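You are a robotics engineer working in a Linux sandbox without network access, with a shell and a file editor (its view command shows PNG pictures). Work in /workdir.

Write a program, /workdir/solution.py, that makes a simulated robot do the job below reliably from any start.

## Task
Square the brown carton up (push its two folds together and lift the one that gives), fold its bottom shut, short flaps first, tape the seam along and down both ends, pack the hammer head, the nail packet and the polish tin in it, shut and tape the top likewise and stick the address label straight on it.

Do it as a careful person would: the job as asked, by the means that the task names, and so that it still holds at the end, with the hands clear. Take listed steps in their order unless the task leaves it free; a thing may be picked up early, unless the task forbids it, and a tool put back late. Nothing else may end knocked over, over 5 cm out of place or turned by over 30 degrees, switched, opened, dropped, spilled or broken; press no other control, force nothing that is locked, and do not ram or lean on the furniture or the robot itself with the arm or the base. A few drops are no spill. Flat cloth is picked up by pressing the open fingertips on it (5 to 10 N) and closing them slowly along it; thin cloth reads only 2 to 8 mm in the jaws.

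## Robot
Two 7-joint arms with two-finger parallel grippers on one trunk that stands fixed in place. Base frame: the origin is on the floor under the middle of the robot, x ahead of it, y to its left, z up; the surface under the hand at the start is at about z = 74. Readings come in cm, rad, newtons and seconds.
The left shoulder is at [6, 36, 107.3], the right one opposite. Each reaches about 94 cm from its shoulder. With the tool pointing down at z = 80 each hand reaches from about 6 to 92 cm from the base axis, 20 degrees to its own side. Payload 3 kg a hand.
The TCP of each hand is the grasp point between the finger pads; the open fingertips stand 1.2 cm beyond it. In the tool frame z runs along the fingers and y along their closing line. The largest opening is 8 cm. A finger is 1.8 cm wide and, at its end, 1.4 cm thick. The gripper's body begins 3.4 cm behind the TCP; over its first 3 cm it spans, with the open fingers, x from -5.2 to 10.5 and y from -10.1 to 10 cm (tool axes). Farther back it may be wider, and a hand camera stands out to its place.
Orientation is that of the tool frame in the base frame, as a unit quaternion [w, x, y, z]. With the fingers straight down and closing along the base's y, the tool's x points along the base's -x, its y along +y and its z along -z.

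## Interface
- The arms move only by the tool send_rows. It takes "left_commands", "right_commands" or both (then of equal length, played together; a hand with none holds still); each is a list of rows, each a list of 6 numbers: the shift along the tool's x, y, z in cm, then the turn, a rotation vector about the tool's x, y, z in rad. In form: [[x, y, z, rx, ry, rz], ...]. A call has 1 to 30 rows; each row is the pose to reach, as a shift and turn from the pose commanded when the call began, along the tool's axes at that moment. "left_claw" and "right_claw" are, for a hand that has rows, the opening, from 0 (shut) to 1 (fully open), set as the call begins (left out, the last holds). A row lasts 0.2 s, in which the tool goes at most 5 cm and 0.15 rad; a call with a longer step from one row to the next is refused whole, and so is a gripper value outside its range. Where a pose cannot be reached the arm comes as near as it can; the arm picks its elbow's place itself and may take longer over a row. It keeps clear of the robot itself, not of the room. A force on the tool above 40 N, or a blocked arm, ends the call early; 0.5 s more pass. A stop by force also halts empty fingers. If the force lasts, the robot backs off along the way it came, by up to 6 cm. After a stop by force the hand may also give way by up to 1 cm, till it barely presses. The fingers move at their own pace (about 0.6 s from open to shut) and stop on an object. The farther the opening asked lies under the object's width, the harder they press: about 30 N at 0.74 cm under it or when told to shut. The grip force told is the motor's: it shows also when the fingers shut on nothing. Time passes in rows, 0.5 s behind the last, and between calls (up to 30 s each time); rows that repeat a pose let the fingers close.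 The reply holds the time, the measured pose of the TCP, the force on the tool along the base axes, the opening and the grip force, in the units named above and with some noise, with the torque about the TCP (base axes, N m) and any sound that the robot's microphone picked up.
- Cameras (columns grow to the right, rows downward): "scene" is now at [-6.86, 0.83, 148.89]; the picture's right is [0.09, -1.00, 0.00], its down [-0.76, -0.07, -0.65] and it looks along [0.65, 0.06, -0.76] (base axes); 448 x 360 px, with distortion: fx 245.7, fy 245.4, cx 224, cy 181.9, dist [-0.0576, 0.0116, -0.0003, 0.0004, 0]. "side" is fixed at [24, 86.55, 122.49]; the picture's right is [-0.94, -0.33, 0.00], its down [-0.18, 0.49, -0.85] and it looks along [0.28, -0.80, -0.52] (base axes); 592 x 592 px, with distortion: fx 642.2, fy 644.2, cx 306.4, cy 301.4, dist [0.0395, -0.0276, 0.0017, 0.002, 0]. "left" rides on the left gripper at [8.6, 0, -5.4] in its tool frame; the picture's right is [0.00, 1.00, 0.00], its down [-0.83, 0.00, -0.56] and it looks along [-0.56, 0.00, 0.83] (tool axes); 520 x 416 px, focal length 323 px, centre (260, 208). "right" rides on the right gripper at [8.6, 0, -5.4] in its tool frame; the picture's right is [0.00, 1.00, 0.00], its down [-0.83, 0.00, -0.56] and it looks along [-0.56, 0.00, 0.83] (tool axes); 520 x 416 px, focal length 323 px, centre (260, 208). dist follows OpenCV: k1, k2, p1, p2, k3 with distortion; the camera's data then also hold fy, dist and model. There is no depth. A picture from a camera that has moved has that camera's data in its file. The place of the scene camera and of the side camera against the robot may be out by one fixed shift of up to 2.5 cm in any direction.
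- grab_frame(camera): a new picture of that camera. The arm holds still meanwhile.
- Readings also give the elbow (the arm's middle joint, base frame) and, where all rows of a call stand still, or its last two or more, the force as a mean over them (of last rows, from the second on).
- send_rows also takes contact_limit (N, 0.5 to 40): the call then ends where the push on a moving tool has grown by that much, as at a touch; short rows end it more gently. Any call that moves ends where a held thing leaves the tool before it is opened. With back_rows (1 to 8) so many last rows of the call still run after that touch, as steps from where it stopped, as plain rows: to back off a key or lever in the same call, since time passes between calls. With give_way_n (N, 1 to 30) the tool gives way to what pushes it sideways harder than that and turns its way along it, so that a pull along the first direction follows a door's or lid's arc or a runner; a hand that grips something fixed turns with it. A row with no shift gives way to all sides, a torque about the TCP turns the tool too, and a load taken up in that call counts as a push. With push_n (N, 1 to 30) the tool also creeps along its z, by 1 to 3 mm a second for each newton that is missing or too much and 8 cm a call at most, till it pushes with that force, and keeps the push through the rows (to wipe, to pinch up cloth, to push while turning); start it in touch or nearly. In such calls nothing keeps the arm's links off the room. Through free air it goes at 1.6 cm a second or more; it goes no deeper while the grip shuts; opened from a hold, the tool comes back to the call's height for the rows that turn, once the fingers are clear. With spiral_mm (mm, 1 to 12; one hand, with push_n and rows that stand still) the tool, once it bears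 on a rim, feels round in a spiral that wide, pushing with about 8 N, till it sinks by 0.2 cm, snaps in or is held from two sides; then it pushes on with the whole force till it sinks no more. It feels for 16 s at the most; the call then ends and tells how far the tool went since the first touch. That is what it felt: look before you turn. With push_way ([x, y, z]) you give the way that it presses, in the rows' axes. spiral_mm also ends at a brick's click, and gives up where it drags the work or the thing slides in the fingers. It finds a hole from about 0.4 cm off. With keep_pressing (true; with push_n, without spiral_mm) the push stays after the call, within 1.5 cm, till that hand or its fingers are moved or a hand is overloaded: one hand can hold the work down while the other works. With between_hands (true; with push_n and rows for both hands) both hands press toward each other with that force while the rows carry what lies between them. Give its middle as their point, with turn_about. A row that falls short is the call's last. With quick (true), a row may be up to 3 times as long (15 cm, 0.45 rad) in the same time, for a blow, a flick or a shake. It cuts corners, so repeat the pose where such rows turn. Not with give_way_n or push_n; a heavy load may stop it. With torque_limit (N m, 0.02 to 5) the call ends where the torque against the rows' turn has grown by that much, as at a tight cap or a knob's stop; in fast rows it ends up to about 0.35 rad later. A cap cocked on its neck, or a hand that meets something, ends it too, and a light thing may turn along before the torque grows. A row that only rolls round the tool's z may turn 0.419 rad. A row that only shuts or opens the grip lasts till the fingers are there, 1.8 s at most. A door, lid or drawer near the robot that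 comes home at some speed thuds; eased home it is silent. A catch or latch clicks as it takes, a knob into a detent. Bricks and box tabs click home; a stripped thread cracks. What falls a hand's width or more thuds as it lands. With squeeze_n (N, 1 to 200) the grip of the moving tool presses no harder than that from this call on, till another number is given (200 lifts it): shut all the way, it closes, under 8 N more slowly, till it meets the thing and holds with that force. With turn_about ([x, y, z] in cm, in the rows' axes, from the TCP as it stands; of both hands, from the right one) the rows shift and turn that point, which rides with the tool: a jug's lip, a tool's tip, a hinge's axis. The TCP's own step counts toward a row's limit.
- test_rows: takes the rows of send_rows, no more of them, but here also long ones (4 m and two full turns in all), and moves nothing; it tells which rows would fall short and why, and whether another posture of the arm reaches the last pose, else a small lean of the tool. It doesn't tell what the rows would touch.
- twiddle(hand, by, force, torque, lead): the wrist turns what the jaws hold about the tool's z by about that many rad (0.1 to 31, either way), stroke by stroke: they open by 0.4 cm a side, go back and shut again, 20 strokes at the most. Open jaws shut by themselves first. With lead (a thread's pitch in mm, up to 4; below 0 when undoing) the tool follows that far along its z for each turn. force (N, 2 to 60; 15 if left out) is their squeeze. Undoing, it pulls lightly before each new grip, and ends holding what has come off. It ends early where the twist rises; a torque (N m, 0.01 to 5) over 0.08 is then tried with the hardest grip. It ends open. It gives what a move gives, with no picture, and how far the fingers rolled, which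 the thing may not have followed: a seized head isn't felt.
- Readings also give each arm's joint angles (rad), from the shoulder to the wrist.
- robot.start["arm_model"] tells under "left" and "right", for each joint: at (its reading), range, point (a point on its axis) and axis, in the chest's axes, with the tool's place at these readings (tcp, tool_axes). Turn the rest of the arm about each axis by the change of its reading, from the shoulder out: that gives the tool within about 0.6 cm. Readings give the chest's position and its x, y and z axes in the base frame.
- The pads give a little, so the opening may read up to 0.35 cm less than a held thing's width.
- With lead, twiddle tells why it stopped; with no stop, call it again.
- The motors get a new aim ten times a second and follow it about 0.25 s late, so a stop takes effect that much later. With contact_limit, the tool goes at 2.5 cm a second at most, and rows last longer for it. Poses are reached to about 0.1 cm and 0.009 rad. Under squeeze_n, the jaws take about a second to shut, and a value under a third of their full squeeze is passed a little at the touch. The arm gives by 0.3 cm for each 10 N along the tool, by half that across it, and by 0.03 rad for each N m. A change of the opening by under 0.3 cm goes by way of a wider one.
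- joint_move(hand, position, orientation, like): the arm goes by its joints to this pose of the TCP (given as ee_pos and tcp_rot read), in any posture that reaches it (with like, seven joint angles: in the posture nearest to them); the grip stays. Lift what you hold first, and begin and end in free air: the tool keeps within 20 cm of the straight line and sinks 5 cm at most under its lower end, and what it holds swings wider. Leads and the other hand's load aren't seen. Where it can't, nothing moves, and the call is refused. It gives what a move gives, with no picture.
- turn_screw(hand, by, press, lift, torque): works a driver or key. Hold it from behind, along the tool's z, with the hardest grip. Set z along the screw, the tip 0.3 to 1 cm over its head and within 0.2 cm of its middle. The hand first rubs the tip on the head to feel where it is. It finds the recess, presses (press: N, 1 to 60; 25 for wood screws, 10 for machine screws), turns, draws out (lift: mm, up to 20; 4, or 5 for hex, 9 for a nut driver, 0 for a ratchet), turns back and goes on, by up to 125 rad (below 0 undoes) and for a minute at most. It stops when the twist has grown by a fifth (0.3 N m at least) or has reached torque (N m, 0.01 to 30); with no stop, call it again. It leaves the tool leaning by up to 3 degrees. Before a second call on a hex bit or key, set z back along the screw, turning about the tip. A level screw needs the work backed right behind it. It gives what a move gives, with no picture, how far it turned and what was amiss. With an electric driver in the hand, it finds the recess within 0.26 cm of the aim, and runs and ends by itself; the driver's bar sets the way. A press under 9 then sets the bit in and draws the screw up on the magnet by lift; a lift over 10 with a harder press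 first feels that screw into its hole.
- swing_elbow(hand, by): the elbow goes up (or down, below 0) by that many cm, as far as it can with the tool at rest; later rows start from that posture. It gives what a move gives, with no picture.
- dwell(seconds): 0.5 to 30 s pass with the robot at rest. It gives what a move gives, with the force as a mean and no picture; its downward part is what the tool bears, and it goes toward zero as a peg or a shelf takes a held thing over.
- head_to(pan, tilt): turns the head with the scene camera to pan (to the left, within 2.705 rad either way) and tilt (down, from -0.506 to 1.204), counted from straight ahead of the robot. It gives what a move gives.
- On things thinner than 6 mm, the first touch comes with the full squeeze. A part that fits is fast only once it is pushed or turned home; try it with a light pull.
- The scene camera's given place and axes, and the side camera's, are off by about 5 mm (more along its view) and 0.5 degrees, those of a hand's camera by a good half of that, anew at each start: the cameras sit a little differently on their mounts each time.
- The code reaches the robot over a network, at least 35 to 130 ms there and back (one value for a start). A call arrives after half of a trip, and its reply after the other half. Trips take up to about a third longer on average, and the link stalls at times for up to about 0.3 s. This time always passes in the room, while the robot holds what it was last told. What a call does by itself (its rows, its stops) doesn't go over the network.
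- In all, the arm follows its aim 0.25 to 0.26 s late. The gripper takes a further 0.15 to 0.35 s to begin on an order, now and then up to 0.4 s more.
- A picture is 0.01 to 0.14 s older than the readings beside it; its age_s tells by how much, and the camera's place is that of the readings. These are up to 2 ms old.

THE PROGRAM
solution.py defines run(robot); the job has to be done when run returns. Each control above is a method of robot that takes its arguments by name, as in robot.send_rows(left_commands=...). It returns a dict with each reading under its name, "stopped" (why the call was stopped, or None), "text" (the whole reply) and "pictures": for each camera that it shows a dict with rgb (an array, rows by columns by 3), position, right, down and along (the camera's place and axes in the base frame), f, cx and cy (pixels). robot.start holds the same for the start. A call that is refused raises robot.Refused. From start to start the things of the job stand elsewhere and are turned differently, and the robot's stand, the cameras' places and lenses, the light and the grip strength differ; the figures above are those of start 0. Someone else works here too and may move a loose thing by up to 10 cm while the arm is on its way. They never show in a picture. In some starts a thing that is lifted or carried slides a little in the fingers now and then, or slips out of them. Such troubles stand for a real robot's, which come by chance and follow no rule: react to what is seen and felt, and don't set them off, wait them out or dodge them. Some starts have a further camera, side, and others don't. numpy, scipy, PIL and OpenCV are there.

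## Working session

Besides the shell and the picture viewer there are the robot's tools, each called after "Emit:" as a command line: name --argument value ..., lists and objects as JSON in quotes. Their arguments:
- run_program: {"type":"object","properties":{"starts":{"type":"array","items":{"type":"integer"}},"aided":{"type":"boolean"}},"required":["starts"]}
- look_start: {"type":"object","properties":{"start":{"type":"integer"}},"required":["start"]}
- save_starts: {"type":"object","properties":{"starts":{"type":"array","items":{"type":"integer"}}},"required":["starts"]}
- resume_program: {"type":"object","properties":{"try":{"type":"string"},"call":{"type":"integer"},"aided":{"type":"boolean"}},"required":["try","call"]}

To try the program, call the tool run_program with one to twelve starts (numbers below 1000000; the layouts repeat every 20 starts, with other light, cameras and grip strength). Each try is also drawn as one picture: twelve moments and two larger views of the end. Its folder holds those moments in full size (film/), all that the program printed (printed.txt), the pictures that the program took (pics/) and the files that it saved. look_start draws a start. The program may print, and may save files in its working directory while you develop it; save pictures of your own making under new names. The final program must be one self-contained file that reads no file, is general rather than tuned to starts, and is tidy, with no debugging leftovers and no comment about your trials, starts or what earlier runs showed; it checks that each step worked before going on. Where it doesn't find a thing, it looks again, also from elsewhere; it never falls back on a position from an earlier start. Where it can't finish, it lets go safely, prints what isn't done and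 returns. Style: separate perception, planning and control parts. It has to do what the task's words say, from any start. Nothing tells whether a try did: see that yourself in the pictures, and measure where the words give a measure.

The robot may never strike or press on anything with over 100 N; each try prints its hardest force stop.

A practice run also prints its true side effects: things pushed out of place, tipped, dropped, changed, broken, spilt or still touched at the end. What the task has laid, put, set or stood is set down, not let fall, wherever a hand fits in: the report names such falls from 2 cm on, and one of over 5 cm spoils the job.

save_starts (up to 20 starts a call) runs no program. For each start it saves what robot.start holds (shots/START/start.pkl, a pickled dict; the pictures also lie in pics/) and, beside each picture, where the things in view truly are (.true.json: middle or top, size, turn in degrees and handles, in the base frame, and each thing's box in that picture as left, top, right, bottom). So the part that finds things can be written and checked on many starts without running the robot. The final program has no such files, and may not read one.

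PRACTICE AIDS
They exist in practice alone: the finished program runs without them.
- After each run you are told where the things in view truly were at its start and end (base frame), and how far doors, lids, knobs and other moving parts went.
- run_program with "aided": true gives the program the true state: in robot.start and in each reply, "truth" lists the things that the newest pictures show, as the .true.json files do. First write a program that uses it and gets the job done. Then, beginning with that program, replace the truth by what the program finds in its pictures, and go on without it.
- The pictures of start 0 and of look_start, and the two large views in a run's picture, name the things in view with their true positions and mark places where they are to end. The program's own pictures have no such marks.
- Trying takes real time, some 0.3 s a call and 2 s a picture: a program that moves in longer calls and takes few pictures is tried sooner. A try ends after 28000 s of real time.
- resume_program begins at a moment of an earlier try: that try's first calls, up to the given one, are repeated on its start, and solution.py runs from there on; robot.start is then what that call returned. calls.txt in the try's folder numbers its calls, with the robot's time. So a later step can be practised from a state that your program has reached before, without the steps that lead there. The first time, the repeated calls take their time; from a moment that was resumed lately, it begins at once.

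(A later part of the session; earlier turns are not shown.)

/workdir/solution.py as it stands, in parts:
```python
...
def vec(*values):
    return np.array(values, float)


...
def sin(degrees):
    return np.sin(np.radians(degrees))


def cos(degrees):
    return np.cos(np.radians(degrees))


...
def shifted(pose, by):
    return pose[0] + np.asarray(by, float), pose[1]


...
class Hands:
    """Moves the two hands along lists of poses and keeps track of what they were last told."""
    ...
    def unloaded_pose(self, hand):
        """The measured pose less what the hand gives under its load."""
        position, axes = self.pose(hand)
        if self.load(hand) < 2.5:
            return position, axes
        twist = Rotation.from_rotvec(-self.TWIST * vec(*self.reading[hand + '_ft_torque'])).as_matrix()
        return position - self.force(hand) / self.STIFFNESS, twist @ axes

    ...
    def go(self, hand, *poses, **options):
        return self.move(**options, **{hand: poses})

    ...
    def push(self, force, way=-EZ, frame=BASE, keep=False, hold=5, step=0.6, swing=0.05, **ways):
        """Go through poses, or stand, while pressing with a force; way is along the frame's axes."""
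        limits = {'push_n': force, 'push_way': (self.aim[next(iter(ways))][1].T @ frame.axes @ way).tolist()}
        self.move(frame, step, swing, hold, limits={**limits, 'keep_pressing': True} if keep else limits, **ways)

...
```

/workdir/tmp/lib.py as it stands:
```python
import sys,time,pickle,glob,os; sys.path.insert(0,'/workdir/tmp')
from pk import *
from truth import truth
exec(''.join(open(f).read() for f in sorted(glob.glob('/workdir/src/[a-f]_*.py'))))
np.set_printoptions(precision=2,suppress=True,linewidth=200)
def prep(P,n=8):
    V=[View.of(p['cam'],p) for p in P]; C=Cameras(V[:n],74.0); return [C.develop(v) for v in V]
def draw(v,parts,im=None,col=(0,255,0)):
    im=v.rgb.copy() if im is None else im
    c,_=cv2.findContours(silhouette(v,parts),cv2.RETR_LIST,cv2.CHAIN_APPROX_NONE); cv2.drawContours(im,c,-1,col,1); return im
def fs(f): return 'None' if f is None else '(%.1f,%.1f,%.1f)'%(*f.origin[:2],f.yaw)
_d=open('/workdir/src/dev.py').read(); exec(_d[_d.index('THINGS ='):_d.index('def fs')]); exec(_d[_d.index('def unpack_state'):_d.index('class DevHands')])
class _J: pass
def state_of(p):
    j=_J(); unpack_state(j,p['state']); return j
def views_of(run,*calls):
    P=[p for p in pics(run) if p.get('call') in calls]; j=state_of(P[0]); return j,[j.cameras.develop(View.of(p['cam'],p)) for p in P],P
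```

```bash
cd /workdir && for d in runs/057_*; do echo "== $d"; grep -h TROUBLE $d/log.txt | cut -c1-220; tail -n 1 $d/log.txt | cut -c1-100; done
```

```text
== runs/057_start30
   TROUBLE a move was stopped (stopped in row 2 (left hand): the force on the tool passed its limit at 40 N (the readings are from after the stop); the commanded pose is now the measured one) ['spin', 'clear_away', 'drag
   TROUBLE the right hand fell short ['shut_and_tape', 'travel', 'move', 'move']
   TROUBLE the left hand fell short ['recover', 'let_go', 'move', 'move']
   TROUBLE the left hand fell short ['recover', 'let_go', 'move', 'move']
   TROUBLE the left hand fell short ['recover', 'let_go', 'move', 'move']
== runs/057_start32
   TROUBLE the right hand fell short ['<lambda>', 'pack', 'bring', 'pick_up', 'approach', 'travel', 'move', 'move']
   TROUBLE the right hand fell short ['<lambda>', 'pack', 'bring', 'pick_up', 'approach', 'travel', 'move', 'move']
   TROUBLE the right hand fell short ['<lambda>', 'pack', 'bring', 'pick_up', 'approach', 'travel', 'move', 'move']
   TROUBLE the right hand fell short ['<lambda>', 'pack', 'bring', 'pick_up', 'approach', 'travel', 
== runs/057_start38
   TROUBLE a move was stopped (stopped in row 2 (left hand): the force on the tool passed its limit at 40 N (the readings are from after the stop); the commanded pose is now the measured one) ['square_up', 'lay_out', 'cl
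   NOTE label [0.  3.8 9.5] -0.7431973963736596
== runs/057_start40
   TROUBLE the tape gun does not stay in one place ['square_up', 'lay_out', 'clear_away', 'drag', 'approach']
   TROUBLE the tape gun does not stay in one place ['square_up', 'lay_out', 'clear_away', 'drag', 'approach']
   TROUBLE the tape gun does not stay in one place ['square_up', 'lay_out', 'clear_away', 'drag', 'approach']
   TROUBLE the tape gun does not stay in one place ['square_up', 'lay_out', 'clear_away', 'drag', 'a
== runs/057_start41
   TROUBLE the tape gun does not stay in one place ['square_up', 'lay_out', 'clear_away', 'drag', 'approach']
   TROUBLE the tape gun does not stay in one place ['square_up', 'lay_out', 'clear_away', 'drag', 'approach']
   TROUBLE the tape gun does not stay in one place ['square_up', 'lay_out', 'clear_away', 'drag', 'approach']
   TROUBLE the tape gun does not stay in one place ['square_up', 'lay_out', 'clear_away', 'drag', 'a
== runs/057_start44
   TROUBLE the tape gun does not stay in one place ['square_up', 'lay_out', 'clear_away', 'drag', 'approach']
   TROUBLE the tape gun does not stay in one place ['square_up', 'lay_out', 'clear_away', 'drag', 'approach']
   TROUBLE the tape gun does not stay in one place ['square_up', 'lay_out', 'clear_away', 'drag', 'approach']
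   TROUBLE the tape gun does not stay in one place ['square_up', 'lay_out', 'clear_away', 'drag', 'a
== runs/057_start47
   TROUBLE the tape gun does not stay in one place ['square_up', 'lay_out', 'clear_away', 'drag', 'approach']
   TROUBLE the tape gun does not stay in one place ['square_up', 'lay_out', 'clear_away', 'drag', 'approach']
   TROUBLE the tape gun does not stay in one place ['square_up', 'lay_out', 'clear_away', 'drag', 'approach']
   TROUBLE the tape gun does not stay in one place ['square_up', 'lay_out', 'clear_away', 'drag', 'a
== runs/057_start48
   NOTE label [-0.   3.7  9.5] -1.0319281961369597
== runs/057_start51
   TROUBLE a move was stopped (stopped in row 2 (left hand): the force on the tool passed its limit at 40 N (the readings are from after the stop); the commanded pose is now the measured one) ['square_up', 'lay_out', 'cl
   TROUBLE the tape gun does not stay in one place ['square_up', 'lay_out', 'clear_away', 'drag', 'approach']
   TROUBLE the tape gun does not stay in one place ['square_up', 'lay_out', 'clear_away', 'drag', 'approach']
   TROUBLE the tape gun does not stay in one place ['square_up', 'lay_out', 'clear_away', 'drag', 'a
== runs/057_start52
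   TROUBLE the left hand fell short ['overturn', 'turn_over', 'look_at_carton', 'look_at_carton', 'look_out', 'point_cameras', 'travel', 'move', 'move']
   TROUBLE the left hand fell short ['recover', 'let_go', 'move', 'move']
   TROUBLE the left hand fell short ['recover', 'let_go', 'move', 'move']
   TROUBLE the left hand fell short ['recover', 'let_go', 'move', 'move']
== runs/057_start53
   TROUBLE a move was stopped (stopped in row 30 (left hand): the force on the tool passed its limit at 40 N (the readings are from after the stop); the commanded pose is now the measured one) ['shut_and_tape', 'shut_lon
   TROUBLE a move was stopped (stopped in row 30 (left hand): the force on the tool passed its limit at 40 N (the readings are from after the stop); the commanded pose is now the measured one) ['shut_and_tape', 'shut_lon
   TROUBLE a move was stopped (stopped in row 30 (left hand): the force on the tool passed its limit at 40 N (the readings are from after the stop); the commanded pose is now the measured one) ['shut_and_tape', 'shut_lon
   TROUBLE a move was stopped (stopped in row 30 (left hand): the force on the tool passed its limit
== runs/057_start55
   NOTE label [-0.3  3.6  9.5] 0.27603828032286515
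```

```bash
cd /workdir && tail -n 14 runs/057_start30/log.txt | cut -c1-420; echo; tail -n 18 runs/057_start52/log.txt | cut -c1-420; echo; grep -B6 -A3 -m1 TROUBLE runs/057_start38/log.txt | cut -c1-300;  grep -B6 -A3 -m1 TROUBLE runs/057_start51/log.txt | cut -c1-300
```

```text
150 s6 send   L[0.1 8.3 20.8] F[0.5 -0.4 -0.5] T0.04 w6.40  
151 s6 send   L[-5.4 16.5 32.8] F[0.4 -0.2 -0.6] T0.01 w7.95 R[ 8. -15.1 32.5] F[-0.1 0.5 -0.4] T0.05 w8.02  
152 s6 picture left
153 s6 picture right
   carton (59.9,12.7,2.3) [90 90 90] true (59.8,12.7,-0.4) bbf=90 btf=2 bw=93 fbf=90 ftf=0 lbf=95 ltf=0 lw=87 rbf=95 rtf=-0 rw=87
154 s6 send   R[15.4 -11.7 29. ] F[0.5 0.5 -0.1] T0.04 w8.02  ['right hand out of reach, approached as far as the arm can: row 3 (row 3: the arm is stretched; short by 2.0 cm and 0.07 rad)']
155 s6 send   R[15.3 -11.7 28.9] F[-0. -0.7 0.4] T0.01 w8.02  ['right hand out of reach, approached as far as the arm can: row 1 (row 1: the arm is stretched; short by 2.0 cm and 0.052 rad)']
   TROUBLE the right hand fell short ['shut_and_tape', 'travel', 'move', 'move']
156 s6 send   L[-5.1 16.1 34.7] F[-1. -0.1 0.6] T0.03 w7.95 R[15.2 -11.7 29.8] F[-0.5 -0.6 0.3] T0.05 w8.02  ['right hand out of reach, approached as far as the arm can: row 2 (row 2: the arm is stretched; short by 1.0 cm and 0.0 rad)']
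157 s6 send   L[-5.1 16.2 35.8] F[-0.1 -0.2 -0.1] T0.02 w7.95 R[15. -11.6 30.5] F[0.3 0.7 -0.1] T0.04 w8.02  ['right hand out of reach, approached as far as the arm can: row 2 (row 2: the arm is stretched; short by 0.9 cm and 0.0 rad)']
   TROUBLE the left hand fell short ['recover', 'let_go', 'move', 'move']
158 s6 send   L[-5.3 16.5 37.7] F[0.3 0.2 0.6] T0.04 w7.95 R[14.7 -11.6 31.5] F[-0. -0.6 -0.3] T0.02 w8.02  ['right hand out of reach, approached as far as the arm can: row 2 (row 2: the arm is stretched; short by 1.0 cm and 0.0 rad)']
159 s6 send   L[-5.3 16.5 38.3] F[0.5 -0.3 -0.1] T0.01 w7.95 R[14.6 -11.5 31.8] F[-0.6 -0.4 0.4] T0.05 w8.02  ['right hand out of reach, approached as far as the arm can: row 1 (row 1: the arm is stretched; short by 0.5 cm and 0.0 rad)']
   TROUBLE the left hand fell short ['recover', 'let_go', 'move', 'move']

158 s7 send   L[-0.2 10.5 11.6] F[0.4 -0.2 -0.3] T0.02 w8.02 R[-0. -10.6 11.5] F[0.4 -0.6 0.3] T0.06 w7.99  
      near: hands 10.6 fixed 1.3
159 s7 send   L[0.3 8.8 11.6] F[0. 12.8 0.2] T0.21 w8.01 R[0. -8.7 11.6] F[-0.2 -13.9  0.1] T0.20 w7.99  
160 s7 send   L[-0.8 8.9 17.2] F[-0.4 13.1 -3.1] T0.25 w8.02 R[-1.8 -8.3 17.3] F[ 0.2 -12.8  3.6] T0.27 w8.00  
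161 s7 send   L[0.8 9.1 17.2] F[-3.3 12.3 -1.6] T0.47 w8.02 R[-0.7 -8.5 17.2] F[ 2.5 -11.6 -0.1] T0.22 w7.99  
162 s7 send   L[0.9 9.1 8. ] F[-2.7 13. -0.6] T0.46 w8.02 R[-0.6 -8.5 8.1] F[ 2.4 -12.7  0. ] T0.25 w8.00  
163 s7 send   L[0.8 9.1 7.1] F[-2.5 13.3 0.8] T0.49 w8.02 R[-0.8 -8.5 7.1] F[ 2.2 -13.4  1. ] T0.25 w8.00  
164 s7 send   L[1.1 11.5 12. ] F[0.7 -0.2 -0.3] T0.02 w8.02 R[-1.2 -11.1 12. ] F[0.1 -0.4 -0.4] T0.01 w8.01  
165 s7 send   L[0.5 12.2 26.6] F[0.3 -0.  0.7] T0.03 w8.02 R[-0. -11.5 26.3] F[0.4 0.2 0.1] T0.02 w8.01 LIM[2.3 -0.9 -1.6 2.  2.9 -0.6 -1.3]  ['right hand out of reach, approached as far as the arm can: row 8 (row 8: joint 5, 6 at its end (1 is at the shoulder); short by 0.6 cm and 0.14 rad)']
166 s7 send   L[-1.4 14. 29.8] F[-0.1 0.2 -0.7] T0.05 w8.02 R[ 4.7 -13.8 29.5] F[-0.2 0.1 0.3] T0.04 w8.01 LIM[2.5 -0.4 -1.8 2.  2.9 -0.6 0.3]  ['right hand out of reach, approached as far as the arm can: row 11 (row 11: joint 5, 6 at its end (1 is at the shoulder); short by 0.3 cm and 0.07 rad)']
   carton (45.1,4.7,2.4) [90 90 90] true (45.0,4.8,0.4) bbf=90 btf=1 bw=93 fbf=90 ftf=1 lbf=94 ltf=0 lw=87 rbf=95 rtf=0 rw=87
   TROUBLE the left hand fell short ['overturn', 'turn_over', 'look_at_carton', 'look_at_carton', 'look_out', 'point_cameras', 'travel', 'move', 'move']
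167 s7 send   L[-1.2 14.4 30.7] F[-0.3 0.3 -0.2] T0.03 w8.02 R[ 4.7 -14.  29.7] F[-0.3 0.5 0.6] T0.04 w8.01 LIM[2.5 -0.4 -1.8 2.  2.9 -0.6 0.3]  ['right hand out of reach, approached as far as the arm can: row 1 (row 1: joint 5, 6 at its end (1 is at the shoulder); short by 0.8 cm and 0.0 rad)']
168 s7 send   L[-0.8 15. 31.9] F[0.6 -0.9 0.4] T0.05 w8.02 R[ 4.1 -14.3 30.6] F[-0.3 -0.1 -0.2] T0.04 w8.01 LIM[2.4 -0.4 -1.7 2.  2.9 -0.6 0.3]  ['right hand out of reach, approached as far as the arm can: row 2 (row 2: joint 5, 6 at its end (1 is at the shoulder); short by 0.7 cm and 0.017 rad)']
   TROUBLE the left hand fell short ['recover', 'let_go', 'move', 'move']
169 s7 send   L[-0.3 15.8 33.7] F[0.7 0.4 -0.5] T0.01 w8.02 R[ 3.6 -14.9 31.6] F[0.7 0.1 -1.2] T0.03 w8.01 LIM[2.3 -0.3 -1.6 2.  2.9 -0.6 0.3]  ['right hand out of reach, approached as far as the arm can: row 2 (row 2: joint 5, 6 at its end (1 is at the shoulder); short by 0.8 cm and 0.017 rad)']
170 s7 send   L[-0.1 16.1 34.3] F[0.1 -0.  0.7] T0.04 w8.02 R[ 3.6 -14.9 31.7] F[0.6 -0.3 0. ] T0.02 w8.01 LIM[2.3 -0.3 -1.6 2.  2.9 -0.6 0.3]  ['right hand out of reach, approached as far as the arm can: row 1 (row 1: joint 5, 6 at its end (1 is at the shoulder); short by 0.8 cm and 0.0 rad)']
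   TROUBLE the left hand fell short ['recover', 'let_go', 'move', 'move']

28 s2 picture left
   found hammer head (53.1,50.0,-131.3) [([53.3, 50.4], -130.0, 0)]
29 s2 send   L[53.1 49.8 4.9] F[-0.4 -0.3 0.7] T0.01 w0.51  
30 s2 send p  L[53. 49.7 4.2] F[-3.7 -1.6 8.9] T0.06 w0.51  
      near: hands 99.0 fixed 1.2
31 s2 send p  L[53.1 50.  4.2] F[-0.2 0.2 0. ] T0.08 w0.51 stopped in row 2 (left hand): the force on the tool passed its limit at 40 N (the readings are from after the stop); the commanded pose is now the measured one ['stopped in row 2 (left hand): the force on the tool passed its limit at 40 N (t
   TROUBLE a move was stopped (stopped in row 2 (left hand): the force on the tool passed its limit at 40 N (the readings are from after the stop); the commanded pose is now the measured one) ['square_up', 'lay_out', 'clear_away', 'drag', 'push', 'move', 'move']
32 s2 send   L[53.2 50.  8.3] F[0.1 0.5 -0.5] T0.01 w0.51 R[47.3 -11.4 46.7] F[-0.2 -0.1 0.1] T0.02 w8.00  
33 s2 send   L[53.1 50. 17.1] F[-0.8 0.3 0.3] T0.02 w8.00  
34 s2 picture left
18 s2 send   L[43.4 44.3 17.2] F[0.3 -0.6 0.7] T0.02 w7.97  
19 s2 picture left
   found nail packet (43.9,44.4,58.4) [([44.0, 44.3], 58.0, 0)]
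20 s2 send   L[43.1 44.1 4.9] F[0.8 -0.1 0.1] T0.03 w0.56  
21 s2 send p  L[43.1 44.1 4.2] F[-1.7 -0.1 8.8] T0.13 w0.56  
22 s2 send p  L[43.4 44.3 4.2] F[0.1 -1.  0.3] T0.01 w0.57 stopped in row 2 (left hand): the force on the tool passed its limit at 40 N (the readings are from after the stop); the commanded pose is now the measured one ['stopped in row 2 (left hand): the force on the tool passed its limit at 40 N (t
   TROUBLE a move was stopped (stopped in row 2 (left hand): the force on the tool passed its limit at 40 N (the readings are from after the stop); the commanded pose is now the measured one) ['square_up', 'lay_out', 'clear_away', 'drag', 'push', 'move', 'move']
23 s2 send   L[44.5 44.3 8.1] F[0.  0.6 -0.5] T0.04 w0.55 R[64. -14.  42.3] F[-0.1 -0.8 0.5] T0.03 w7.98  
24 s2 send   L[43.3 44.6 17.2] F[0.2 -0.3 0.7] T0.04 w7.99  
25 s2 picture left
```

```bash
cd /workdir; cat tmp/post.py
```

```text
exec(open('/workdir/tmp/lib.py').read())
from arm import M,RG,CH,ik
AX={h:unit(np.array(M[h]['axis'])) for h in SIDE}; PT={h:np.array(M[h]['point']) for h in SIDE}
def fkj(h,q):
    m=M[h]; R=np.eye(3); t=np.zeros(3); pts=[]; ax=[]
    Rs=Rotation.from_rotvec(AX[h]*(q-m['at'])[:,None]).as_matrix()
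    for i in range(7):
        p=PT[h][i]; pts.append(R@p+t+CH); ax.append(R@AX[h][i]); t=t+R@(p-Rs[i]@p); R=R@Rs[i]
    P=R@np.array(m['tcp'])+t+CH; pts=np.array(pts); ax=np.array(ax)
    return P,R@np.array(m['tool_axes']).T,np.vstack([np.cross(ax,P-pts).T,30*ax.T]),pts
def step(h,q,pose,n=4):
    for _ in range(n):
        P,R,J,pts=fkj(h,q); e=np.r_[pose[0]-P,30*Rotation.from_matrix(pose[1]@R.T).as_rotvec()]
        q=q+J.T@np.linalg.solve(J@J.T+1.0*np.eye(6),e)
    return q
def dense(way,st=2.0,sw=0.08):
    out=[way[0]]
    for a,b in zip(way,way[1:]):
        r=rotation_between(a[1],b[1]); n=int(max(np.linalg.norm(b[0]-a[0])/st,np.linalg.norm(r)/sw))+1
        out+=[(a[0]+(b[0]-a[0])*t,a[1]@Rotation.from_rotvec(r*t).as_matrix()) for t in np.linspace(0,1,n+1)[1:]]
    return out
def track(h,q,way):
    Q=[]
    for pose in dense(way): q=step(h,q,pose,2); Q.append(q)
    return np.array(Q)
def margin(Q): return np.minimum(Q-RG[:,0],RG[:,1]-Q)
def swivel(h,q,d):
    P,R,J,pts=fkj(h,q)
    for _ in range(int(abs(d)/0.05)):
        J=fkj(h,q)[2]; n=np.linalg.svd(J)[2][-1]
        p0=fkj(h,q)[3]; e=fkj(h,q+1e-3*n)[3][3]-p0[3]; ax=unit(p0[5]-p0[1])
        s=np.sign(np.cross(ax,p0[3]-p0[1])@e); q=step(h,q+0.05*np.sign(d)*s*n,(P,R),2)
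    return q
```

```bash
cd /workdir && sed -n 28,34p runs/057_start38/calls.txt | cut -c1-600; sed -n 20,24p runs/057_start51/calls.txt | cut -c1-600; grep -n -A8 '^31 s2' runs/057_start38/log.txt | cut -c1-200; grep -n -B3 -A2 'send p' runs/057_start38/log.txt | sed -n 1,70p | cut -c1-160
```

```text
28 88.0 s grab_frame
29 90.3 s send_rows
30 91.9 s send_rows
31 92.8 s send_rows
32 94.3 s send_rows
33 107.2 s send_rows
34 107.3 s grab_frame
20 62.2 s send_rows
21 63.8 s send_rows
22 64.7 s send_rows
23 66.3 s send_rows
24 84.1 s send_rows
52:31 s2 send p  L[53.1 50.  4.2] F[-0.2 0.2 0. ] T0.08 w0.51 stopped in row 2 (left hand): the force on the tool passed its limit at 40 N (the readings are from after the stop); the commanded pose is
53-   TROUBLE a move was stopped (stopped in row 2 (left hand): the force on the tool passed its limit at 40 N (the readings are from after the stop); the commanded pose is now the measured one) ['squ
54-32 s2 send   L[53.2 50.  8.3] F[0.1 0.5 -0.5] T0.01 w0.51 R[47.3 -11.4 46.7] F[-0.2 -0.1 0.1] T0.02 w8.00  
55-33 s2 send   L[53.1 50. 17.1] F[-0.8 0.3 0.3] T0.02 w8.00  
56-34 s2 picture left
57-   found hammer head (53.2,50.0,-130.5) [([53.3, 50.4], -130.0, 0)]
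58-35 s2 send   L[53.3 50.  5. ] F[-0.2 -0.5 -0.1] T0.03 w0.63  
59-36 s2 send p  L[53.2 50.  4.2] F[-3.1 -1.7 8.6] T0.12 w0.67  
60-      near: hands 99.0 fixed 1.0
37-20 s2 picture left
38-   found hammer head (53.0,47.2,-129.2) [([53.1, 47.6], -130.0, 0)]
39-21 s2 send   L[52.9 47.2 5. ] F[-0.2 0.3 -0.3] T0.03 w0.50  
40:22 s2 send p  L[53. 47.2 4.2] F[-2.5 1.6 9.2] T0.10 w0.49  
41:23 s2 send p  L[53.1 50.1 4.2] F[2.3 -2.7 6.1] T0.07 w0.51  
42-24 s2 send   L[53. 50.3 17. ] F[-0.1 -0.3 0. ] T0.06 w0.49  
43-25 s2 send   L[53. 50.3 17. ] F[-0.1 -0.1 -0.5] T0.06 w8.02  
--
47-28 s2 picture left
48-   found hammer head (53.1,50.0,-131.3) [([53.3, 50.4], -130.0, 0)]
49-29 s2 send   L[53.1 49.8 4.9] F[-0.4 -0.3 0.7] T0.01 w0.51  
50:30 s2 send p  L[53. 49.7 4.2] F[-3.7 -1.6 8.9] T0.06 w0.51  
51-      near: hands 99.0 fixed 1.2
52:31 s2 send p  L[53.1 50.  4.2] F[-0.2 0.2 0. ] T0.08 w0.51 stopped in row 2 (left hand): the force on the tool passed its limit at 40 N (the readings are fro
53-   TROUBLE a move was stopped (stopped in row 2 (left hand): the force on the tool passed its limit at 40 N (the readings are from after the stop); the comma
54-32 s2 send   L[53.2 50.  8.3] F[0.1 0.5 -0.5] T0.01 w0.51 R[47.3 -11.4 46.7] F[-0.2 -0.1 0.1] T0.02 w8.00  
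--
56-34 s2 picture left
57-   found hammer head (53.2,50.0,-130.5) [([53.3, 50.4], -130.0, 0)]
58-35 s2 send   L[53.3 50.  5. ] F[-0.2 -0.5 -0.1] T0.03 w0.63  
59:36 s2 send p  L[53.2 50.  4.2] F[-3.1 -1.7 8.6] T0.12 w0.67  
60-      near: hands 99.0 fixed 1.0
61:37 s2 send p  L[54.1 52.9 4.2] F[-0.8 -4.3 9.4] T0.10 w0.63  
62-38 s2 send   L[54.1 53. 16.9] F[-0.7 0.1 -0.4] T0.04 w0.66  
63-39 s2 send   L[54.1 53. 16.9] F[0.3 0. 0.2] T0.02 w8.00  
--
67-42 s2 picture left
68-   found nail packet (48.8,36.7,169.2) [([48.8, 36.8], -11.0, 0)]
69-43 s2 send   L[48.8 36.7 4.9] F[0.5 0.9 -0.3] T0.02 w0.61  
70:44 s2 send p  L[48.7 36.7 4. ] F[-3.2 -0.1 11.4] T0.05 w0.57  
71-      near: hands 99.0 fixed 1.4
72:45 s2 send p  L[52.3 42.5 4. ] F[-0.6 -5.2 8.9] T0.11 w0.60  
73-46 s2 send   L[52. 42.7 16.7] F[1.  0.4 -0.5] T0.01 w0.60  
74-47 s2 send   L[52. 42.7 16.7] F[-0.2 -0.7 0. ] T0.03 w8.00  
--
79-51 s2 picture right
80-   found brown carton (49.9,11.4,34.1) 
81-52 s2 send   L[47.1 19.9 3.3] F[-0.2 -0.5 -0.4] T0.04 w2.52 R[52.7 2.9 3.3] F[-0.2 -0.1 -0.1] T0.02 w2.49  
82:53 s2 send p  L[47.1 19.9 2.3] F[-2.6 0.7 5.9] T0.10 w2.49 R[52.8 2.9 2.4] F[-2.6 -3.9 9.2] T0.07 w2.55  
83:54 s2 send p  L[52.1 21.5 2.3] F[-1.3 -1.5 7.3] T0.17 w2.53 R[48.  4.1 2.4] F[0.2 -4.2 7.3] T0.08 w2.45  
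84-55 s2 send   L[44.3 28.4 32.8] F[0.1 -0.7 -0.5] T0.03 w8.00 R[58.5 -2.8 32.7] F[0. 0.4 0.3] T0.01 w8.02  
85-56 s2 picture left
--
154-115 s6 send c  L[2.1 3.3 19.4] F[-0.8 0.8 6.8] T0.06 w0.92 R[7.6 -3.7 19.5] F[2.7 -0.7 7.8] T0.06 w0.88  
155-116 s6 send   L[2.1 3.2 18.3] F[0.3 -3.8 7.2] T0.06 w0.92 R[7.5 -3.5 18.3] F[2.8 4.9 7.6] T0.10 w0.90  
156-117 s6 dwel   L[2.1 3.2 18.2] F[-0. -4.1 6.1] T0.03 w0.92 R[7.5 -3.6 18.2] F[2.4 2.8 6. ] T0.09 w0.90  
157:118 s6 send p  L[2.  3.3 18.2] F[-0.2 -2.7 5.2] T0.06 w0.92 R[7.5 -3.6 17.8] F[-1.1 2.3 11.2] T0.09 w0.93  
158-119 s6 send   L[2. 10.2 25. ] F[0.7 0.1 0.5] T0.02 w0.92 R[7.5 -3.7 17.8] F[-1.9 -1.3 11.8] T0.10 w0.94  
159-120 s6 send   L[-7.  5.4 25.3] F[0.3 -0.  1. ] T0.01 w6.37 R[7.5 -3.7 17.8] F[-0.8 0.5 11.7] T0.08 w0.94  
160-      near: hands 1.8 fixed 19.7
161-121 s6 send   L[-6.9 -0.1 18.3] F[0.4 -2.3 5.5] T0.18 w6.37 R[7.5 -3.6 17.8] F[-0.9 0.9 12.4] T0.04 w0.94  
162-      near: hands 1.9 fixed 21.4
163:122 s6 send p  L[-6.9 -0.2 17.6] F[-3.1 -1.3 17.6] T0.23 w6.33 R[7.5 -3.6 17.8] F[0.1 1.8 11.6] T0.09 w0.94  
164-      near: hands 2.5 fixed 13.8
165-123 s6 send   L[-6.9 -0.1 17.6] F[-3.2 -0.5 16.3] T0.19 w6.33 R[10.4 -12.  24.9] F[0.3 0.6 0.6] T0.06 w0.93  
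--
181-137 s6 send   L[-6.6 0.6 17.6] F[-2.3 -0. 17. ] T0.14 w6.37 R[12.6 -0.2 33.8] F[4.7 -0.5 -3.5] T0.95 w2.20  
182-138 s6 send   L[-6.6 0.6 17.6] F[-0.9 -1.2 16.8] T0.18 w6.37 R[12.1 -0.1 36.3] F[-0.6 0.1 -4.6] T0.09 w2.19  ['heard: rip']
183-139 s6 send   L[-6.6 0.6 17.6] F[-1.3 0.3 16.6] T0.13 w6.37 R[11.6 -0.1 36. ] F[0.9 0.2 -4.1] T0.08 w2.19  
184:140 s6 send p  L[-6.6 0.6 17.6] F[-0.9 -0.6 15.7] T0.16 w6.37 R[11.6 -0.1 35.5] F[0.4 0.1 2.8] T0.16 w2.19  
185:141 s6 send p  L[-6.6 0.6 17.6] F[-1.6 0.7 18. ] T0.18 w6.37 R[9.4 -0.1 35.5] F[0.9 -1.  2.4] T0.15 w2.19  ['heard: rip']
186-      near: hands 1.1 fixed 19.4
187:142 s6 send p  L[-6.6 0.5 17.6] F[-1.4 1.8 17.6] T0.22 w6.37 R[6.8 -0.1 35.5] F[1. 0.3 2.7] T0.09 w2.19  ['heard: rip']
188-      near: hands 1.0 fixed 10.2
189-143 s6 send   L[-0.  6.2 18. ] F[-0.1 0.3 -0.6] T0.02 w6.38 R[6.8 -0.1 35.5] F[1.3 0.7 2.8] T0.29 w2.19  
190:144 s6 send p  L[-0.  6.1 17.8] F[-4.  0.9 17. ] T0.22 w6.38 R[6.8 -0.1 35.5] F[0.3 -0.3 3.5] T0.22 w2.19  
191:145 s6 send p  L[0.  6.1 17.8] F[-3.6 0.8 16.7] T0.24 w6.42 R[-5.9 -0.2 35.3] F[0.4 -0.4 2.3] T0.18 w2.19  ['heard: rip, rip, rip, rip, rip']
192:146 s6 send p  L[0.  6.1 17.8] F[-3.6 0.4 16. ] T0.25 w6.42 R[-20.1 -0.1 31.7] F[0.4 -1.  3.4] T0.53 w2.19  ['heard: rip, rip, rip, rip']
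193:147 s6 send p  L[0.  6.1 17.8] F[-4.6 0.5 15.8] T0.22 w6.42 R[-20.  -0.1 31.7] F[-1.1 -0.5 1.8] T0.38 w2.19  
194-148 s6 send   L[0.  6.1 17.7] F[-4.  1.3 16.9] T0.23 w6.42 R[-27.6 -0.  25. ] F[0.5 0.3 -4.1] T0.29 w2.19  
```

```bash
cd /workdir && cat > tmp/x1.py <<'EOF'
import sys,glob
src=''.join(open(f).read() for f in sorted(glob.glob('/workdir/src/[a-e]_*.py')))
src+='''
def run(robot):
    H=Hands(robot); H.aim['left']=H.unloaded_pose('left'); mode=%r
    goal=shifted(H.aim['left'],3*vec(cos(75),sin(75),0))
    try:
        if mode=='push': H.push(8,step=1.0,hold=2,left=[goal])
        else: H.go('left',goal,step=1.0,hold=2)
    except Trouble as t: print(t)
    print(H.reading['text'][:900])
'''%sys.argv[1]
open('/workdir/solution.py','w').write(src)
EOF
python tmp/x1.py push
```

```text
(no output)
```

Emit:
resume_program --try "057_start38" --call 30

```text
start 38: the program ran to its end; ended at 93 s after 1 calls; force stops 0; side effects: order head is still touched; picture: runs/058_start38/film.png
truly, at the start (base frame, cm): brown carton middle [45.9, 17.3, 74.2], turned -56.0 degrees; hammer head middle [53.1, 47.6, 75.5], turned -130.0 degrees; brown carton inside top [42.7, 15.0, 81.3], turned -56.0 degrees; nail packet middle [48.8, 36.8, 75.4], turned -11.0 degrees; polish tin middle [49.3, -33.3, 75.6], turned -55.0 degrees; address label middle [67.7, 43.2, 81.5], turned -60.0 degrees; red tape gun middle [57.4, -16.6, 76.9], turned 10.0 degrees; brown carton right top flap middle [61.9, 7.5, 74.4], turned to -0.0 degrees (shut 90.0, open 0.0); brown carton back wall middle [53.8, 5.7, 75.1], turned to 178.0 degrees (shut 90.0, open 0.0); brown carton back top flap middle [60.5, 10.2, 75.1], turned to 0.0 degrees (shut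 90.0, open 0.0); brown carton back bottom flap middle [47.0, 1.1, 75.1], turned to 0.0 degrees (shut 90.0, open 0.0); leaflet middle [86.7, 10.5, 87.3], turned -90.0 degrees; brown carton left top flap middle [50.7, 24.1, 74.8], turned to 0.0 degrees (shut 90.0, open 0.0); brown carton front top flap middle [52.7, 21.8, 74.2], turned to 0.0 degrees (shut 90.0, open 0.0); label feeder middle [70.9, 45.1, 77.7], turned -60.0 degrees; brown carton left wall middle [44.2, 19.8, 74.8], turned to 2.0 degrees (shut 90.0, open 0.0)
truly, at the end (base frame, cm): brown carton middle [45.9, 17.3, 74.2], turned -56.0 degrees; hammer head middle [54.1, 53.2, 75.5], turned -130.0 degrees; brown carton inside top [42.7, 15.0, 81.3], turned -56.0 degrees; nail packet middle [48.8, 36.8, 75.4], turned -11.0 degrees; polish tin middle [49.3, -33.3, 75.6], turned -55.0 degrees; address label middle [67.7, 43.2, 81.5], turned -60.0 degrees; label feeder middle [70.9, 45.1, 77.7], turned -60.0 degrees; brown carton left top flap middle [50.7, 24.1, 74.8], turned to 0.0 degrees (shut 90.0, open 0.0); brown carton front top flap middle [52.7, 21.8, 74.2], turned to 0.0 degrees (shut 90.0, open 0.0); brown carton left wall middle [44.2, 19.8, 74.8], turned to 2.0 degrees (shut 90.0, open 0.0); brown carton left bottom flap middle [37.8, 15.4, 74.8], turned to 0.0 degrees (shut 90.0, open 0.0); red tape gun middle [57.4, -16.6, 76.9], turned 10.0 degrees; brown carton front bottom flap middle [39.2, 12.7, 74.2], turned to 0.0 degrees (shut 90.0, open 0.0); brown carton back top flap middle [60.5, 10.2, 75.1], turned to 0.0 degrees (shut 90.0, open 0.0); brown carton back bottom flap middle [47.0, 1.1, 75.1], turned to 0.0 degrees (shut 90.0, open 0.0)
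truly, parts that move: brown carton right top flap turns from 90 (shut) to 0 (open) degrees: -0 at the start, -0 to -0 on the way, -0 at the end; brown carton back wall turns from 90 (shut) to 0 (open) degrees: 178 at the start, 178 to 178 on the way, 178 at the end; brown carton back top flap turns from 90 (shut) to 0 (open) degrees: 0 at the start, 0 to 0 on the way, 0 at the end; brown carton back bottom flap turns from 90 (shut) to 0 (open) degrees: 0 at the start, 0 to 0 on the way, 0 at the end; brown carton left top flap turns from 90 (shut) to 0 (open) degrees: 0 at the start, 0 to 0 on the way, 0 at the end; brown carton front top flap turns from 90 (shut) to 0 (open) degrees: 0 at the start, 0 to 0 on the way, 0 at the end; brown carton left wall turns from 90 (shut) to 0 (open) degrees: 2 at the start, 2 to 2 on the way, 2 at the end; brown carton left bottom flap turns from 90 (shut) to 0 (open) degrees: 0 at the start, 0 to 0 on the way, 0 at the end
time_s: 93.1
left_ee_pos: [53.92, 52.63, 78.22]
left_tcp_rot: [0.001, 0.969, 0.247, 0.001]
left_ft_force: [-1.8, -1.4, 9.6]
left_mean force: [-1.05, -1.43, 9.09]
left_ft_torque: [-0.04, 0.09, 0.03]
left_grip_width: 0.46
left_grasp_force: 0.1
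left_joint angles: [-0.246, 0.45, -0.075, 2.347, 0.099, 0.347, -3.049]
left_elbow: [26.13, 41.29, 132.25]
right_ee_pos: [46.57, -11.9, 116.77]
right_tcp_rot: [-0.101, -0.215, 0.971, -0.023]
right_ft_force: [0.5, -0.7, -0.3]
right_mean force: [0.46, 0.21, -0.32]
right_ft_torque: [0.05, 0.02, 0.01]
right_grip_width: 8.0
right_grasp_force: 0.1
right_joint angles: [0.379, -0.147, 0.14, 1.951, 0.035, 1.545, 0.077]
right_elbow: [8.91, -33.66, 139.78]
left joints allow a turn about the tool's z of: [1.396, -5.76]
chest position: [-0.03, -0.03, 107.3]
chest axes: [[1.0, 0.0, 0.0002], [0.0, 1.0, 0.0002], [-0.0002, -0.0002, 1.0]]
head pan, tilt: [0.084, 0.878]
```

```bash
cd /workdir && for r in 055_start32 057_start32 057_start52; do echo == $r; grep -h 'found hammer\|^== ' runs/$r/log.txt | cut -c1-120 | head -24; done; grep -h -A1 -B0 'carton (' runs/05[57]_*/log.txt | grep -E '\[ *-[0-9]+ +-[0-9]+' | sed -E 's/.*\) (\[[^]]*\]) true [^ ]* /\1 /' | sed -E 's/(bbf|bw|fbf|lbf|rbf|lw|rw)=[-0-9]+ ?//g' | sort | uniq -c | sort -rn | head -40
```

```text
== 055_start32
== 0 find the things site None
   found hammer head None [([29.8, 37.6], -22.0, 0)]
   found hammer head (21.5,4.7,86.7) [([29.8, 37.6], -22.0, 0)]
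== 1 - site None
== 2 square the carton up site None
== 057_start32
== 0 find the things site None
   found hammer head None [([29.8, 37.6], -22.0, 0)]
   found hammer head (21.4,4.4,-87.0) [([29.8, 37.6], -22.0, 0)]
== 1 - site None
== 2 square the carton up site None
== 3 stand the carton on its top site (47.0,-2.0,0.0)
== 4 fold the short bottom flaps site (47.0,-2.0,0.0)
== 5 turn the seam into reach site (47.0,-2.0,0.0)
== 6 shut and tape the bottom site (45.0,5.0,-2.5)
== 7 turn the carton upright site (45.0,5.0,-2.5)
== 8 spread the long top flaps site (45.0,5.0,-2.5)
== 9 pack the hammer head site (45.0,5.0,-2.5)
   found hammer head None [([29.8, 37.6], -22.0, 0)]
   found hammer head None [([29.8, 37.6], -22.0, 0)]
   found hammer head (29.3,38.0,-26.0) [([29.8, 37.6], -22.0, 0)]
== 057_start52
== 0 find the things site None
   found hammer head (20.6,-5.0,87.1) [([29.8, 37.6], -22.0, 0)]
== 1 - site None
== 2 square the carton up site None
== 3 stand the carton on its top site (46.0,-2.0,0.0)
== 4 fold the short bottom flaps site (46.0,-2.0,0.0)
== 5 turn the seam into reach site (46.0,-2.0,0.0)
== 6 shut and tape the bottom site (45.0,5.0,-2.5)
== 7 turn the carton upright site (45.0,5.0,-2.5)
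```

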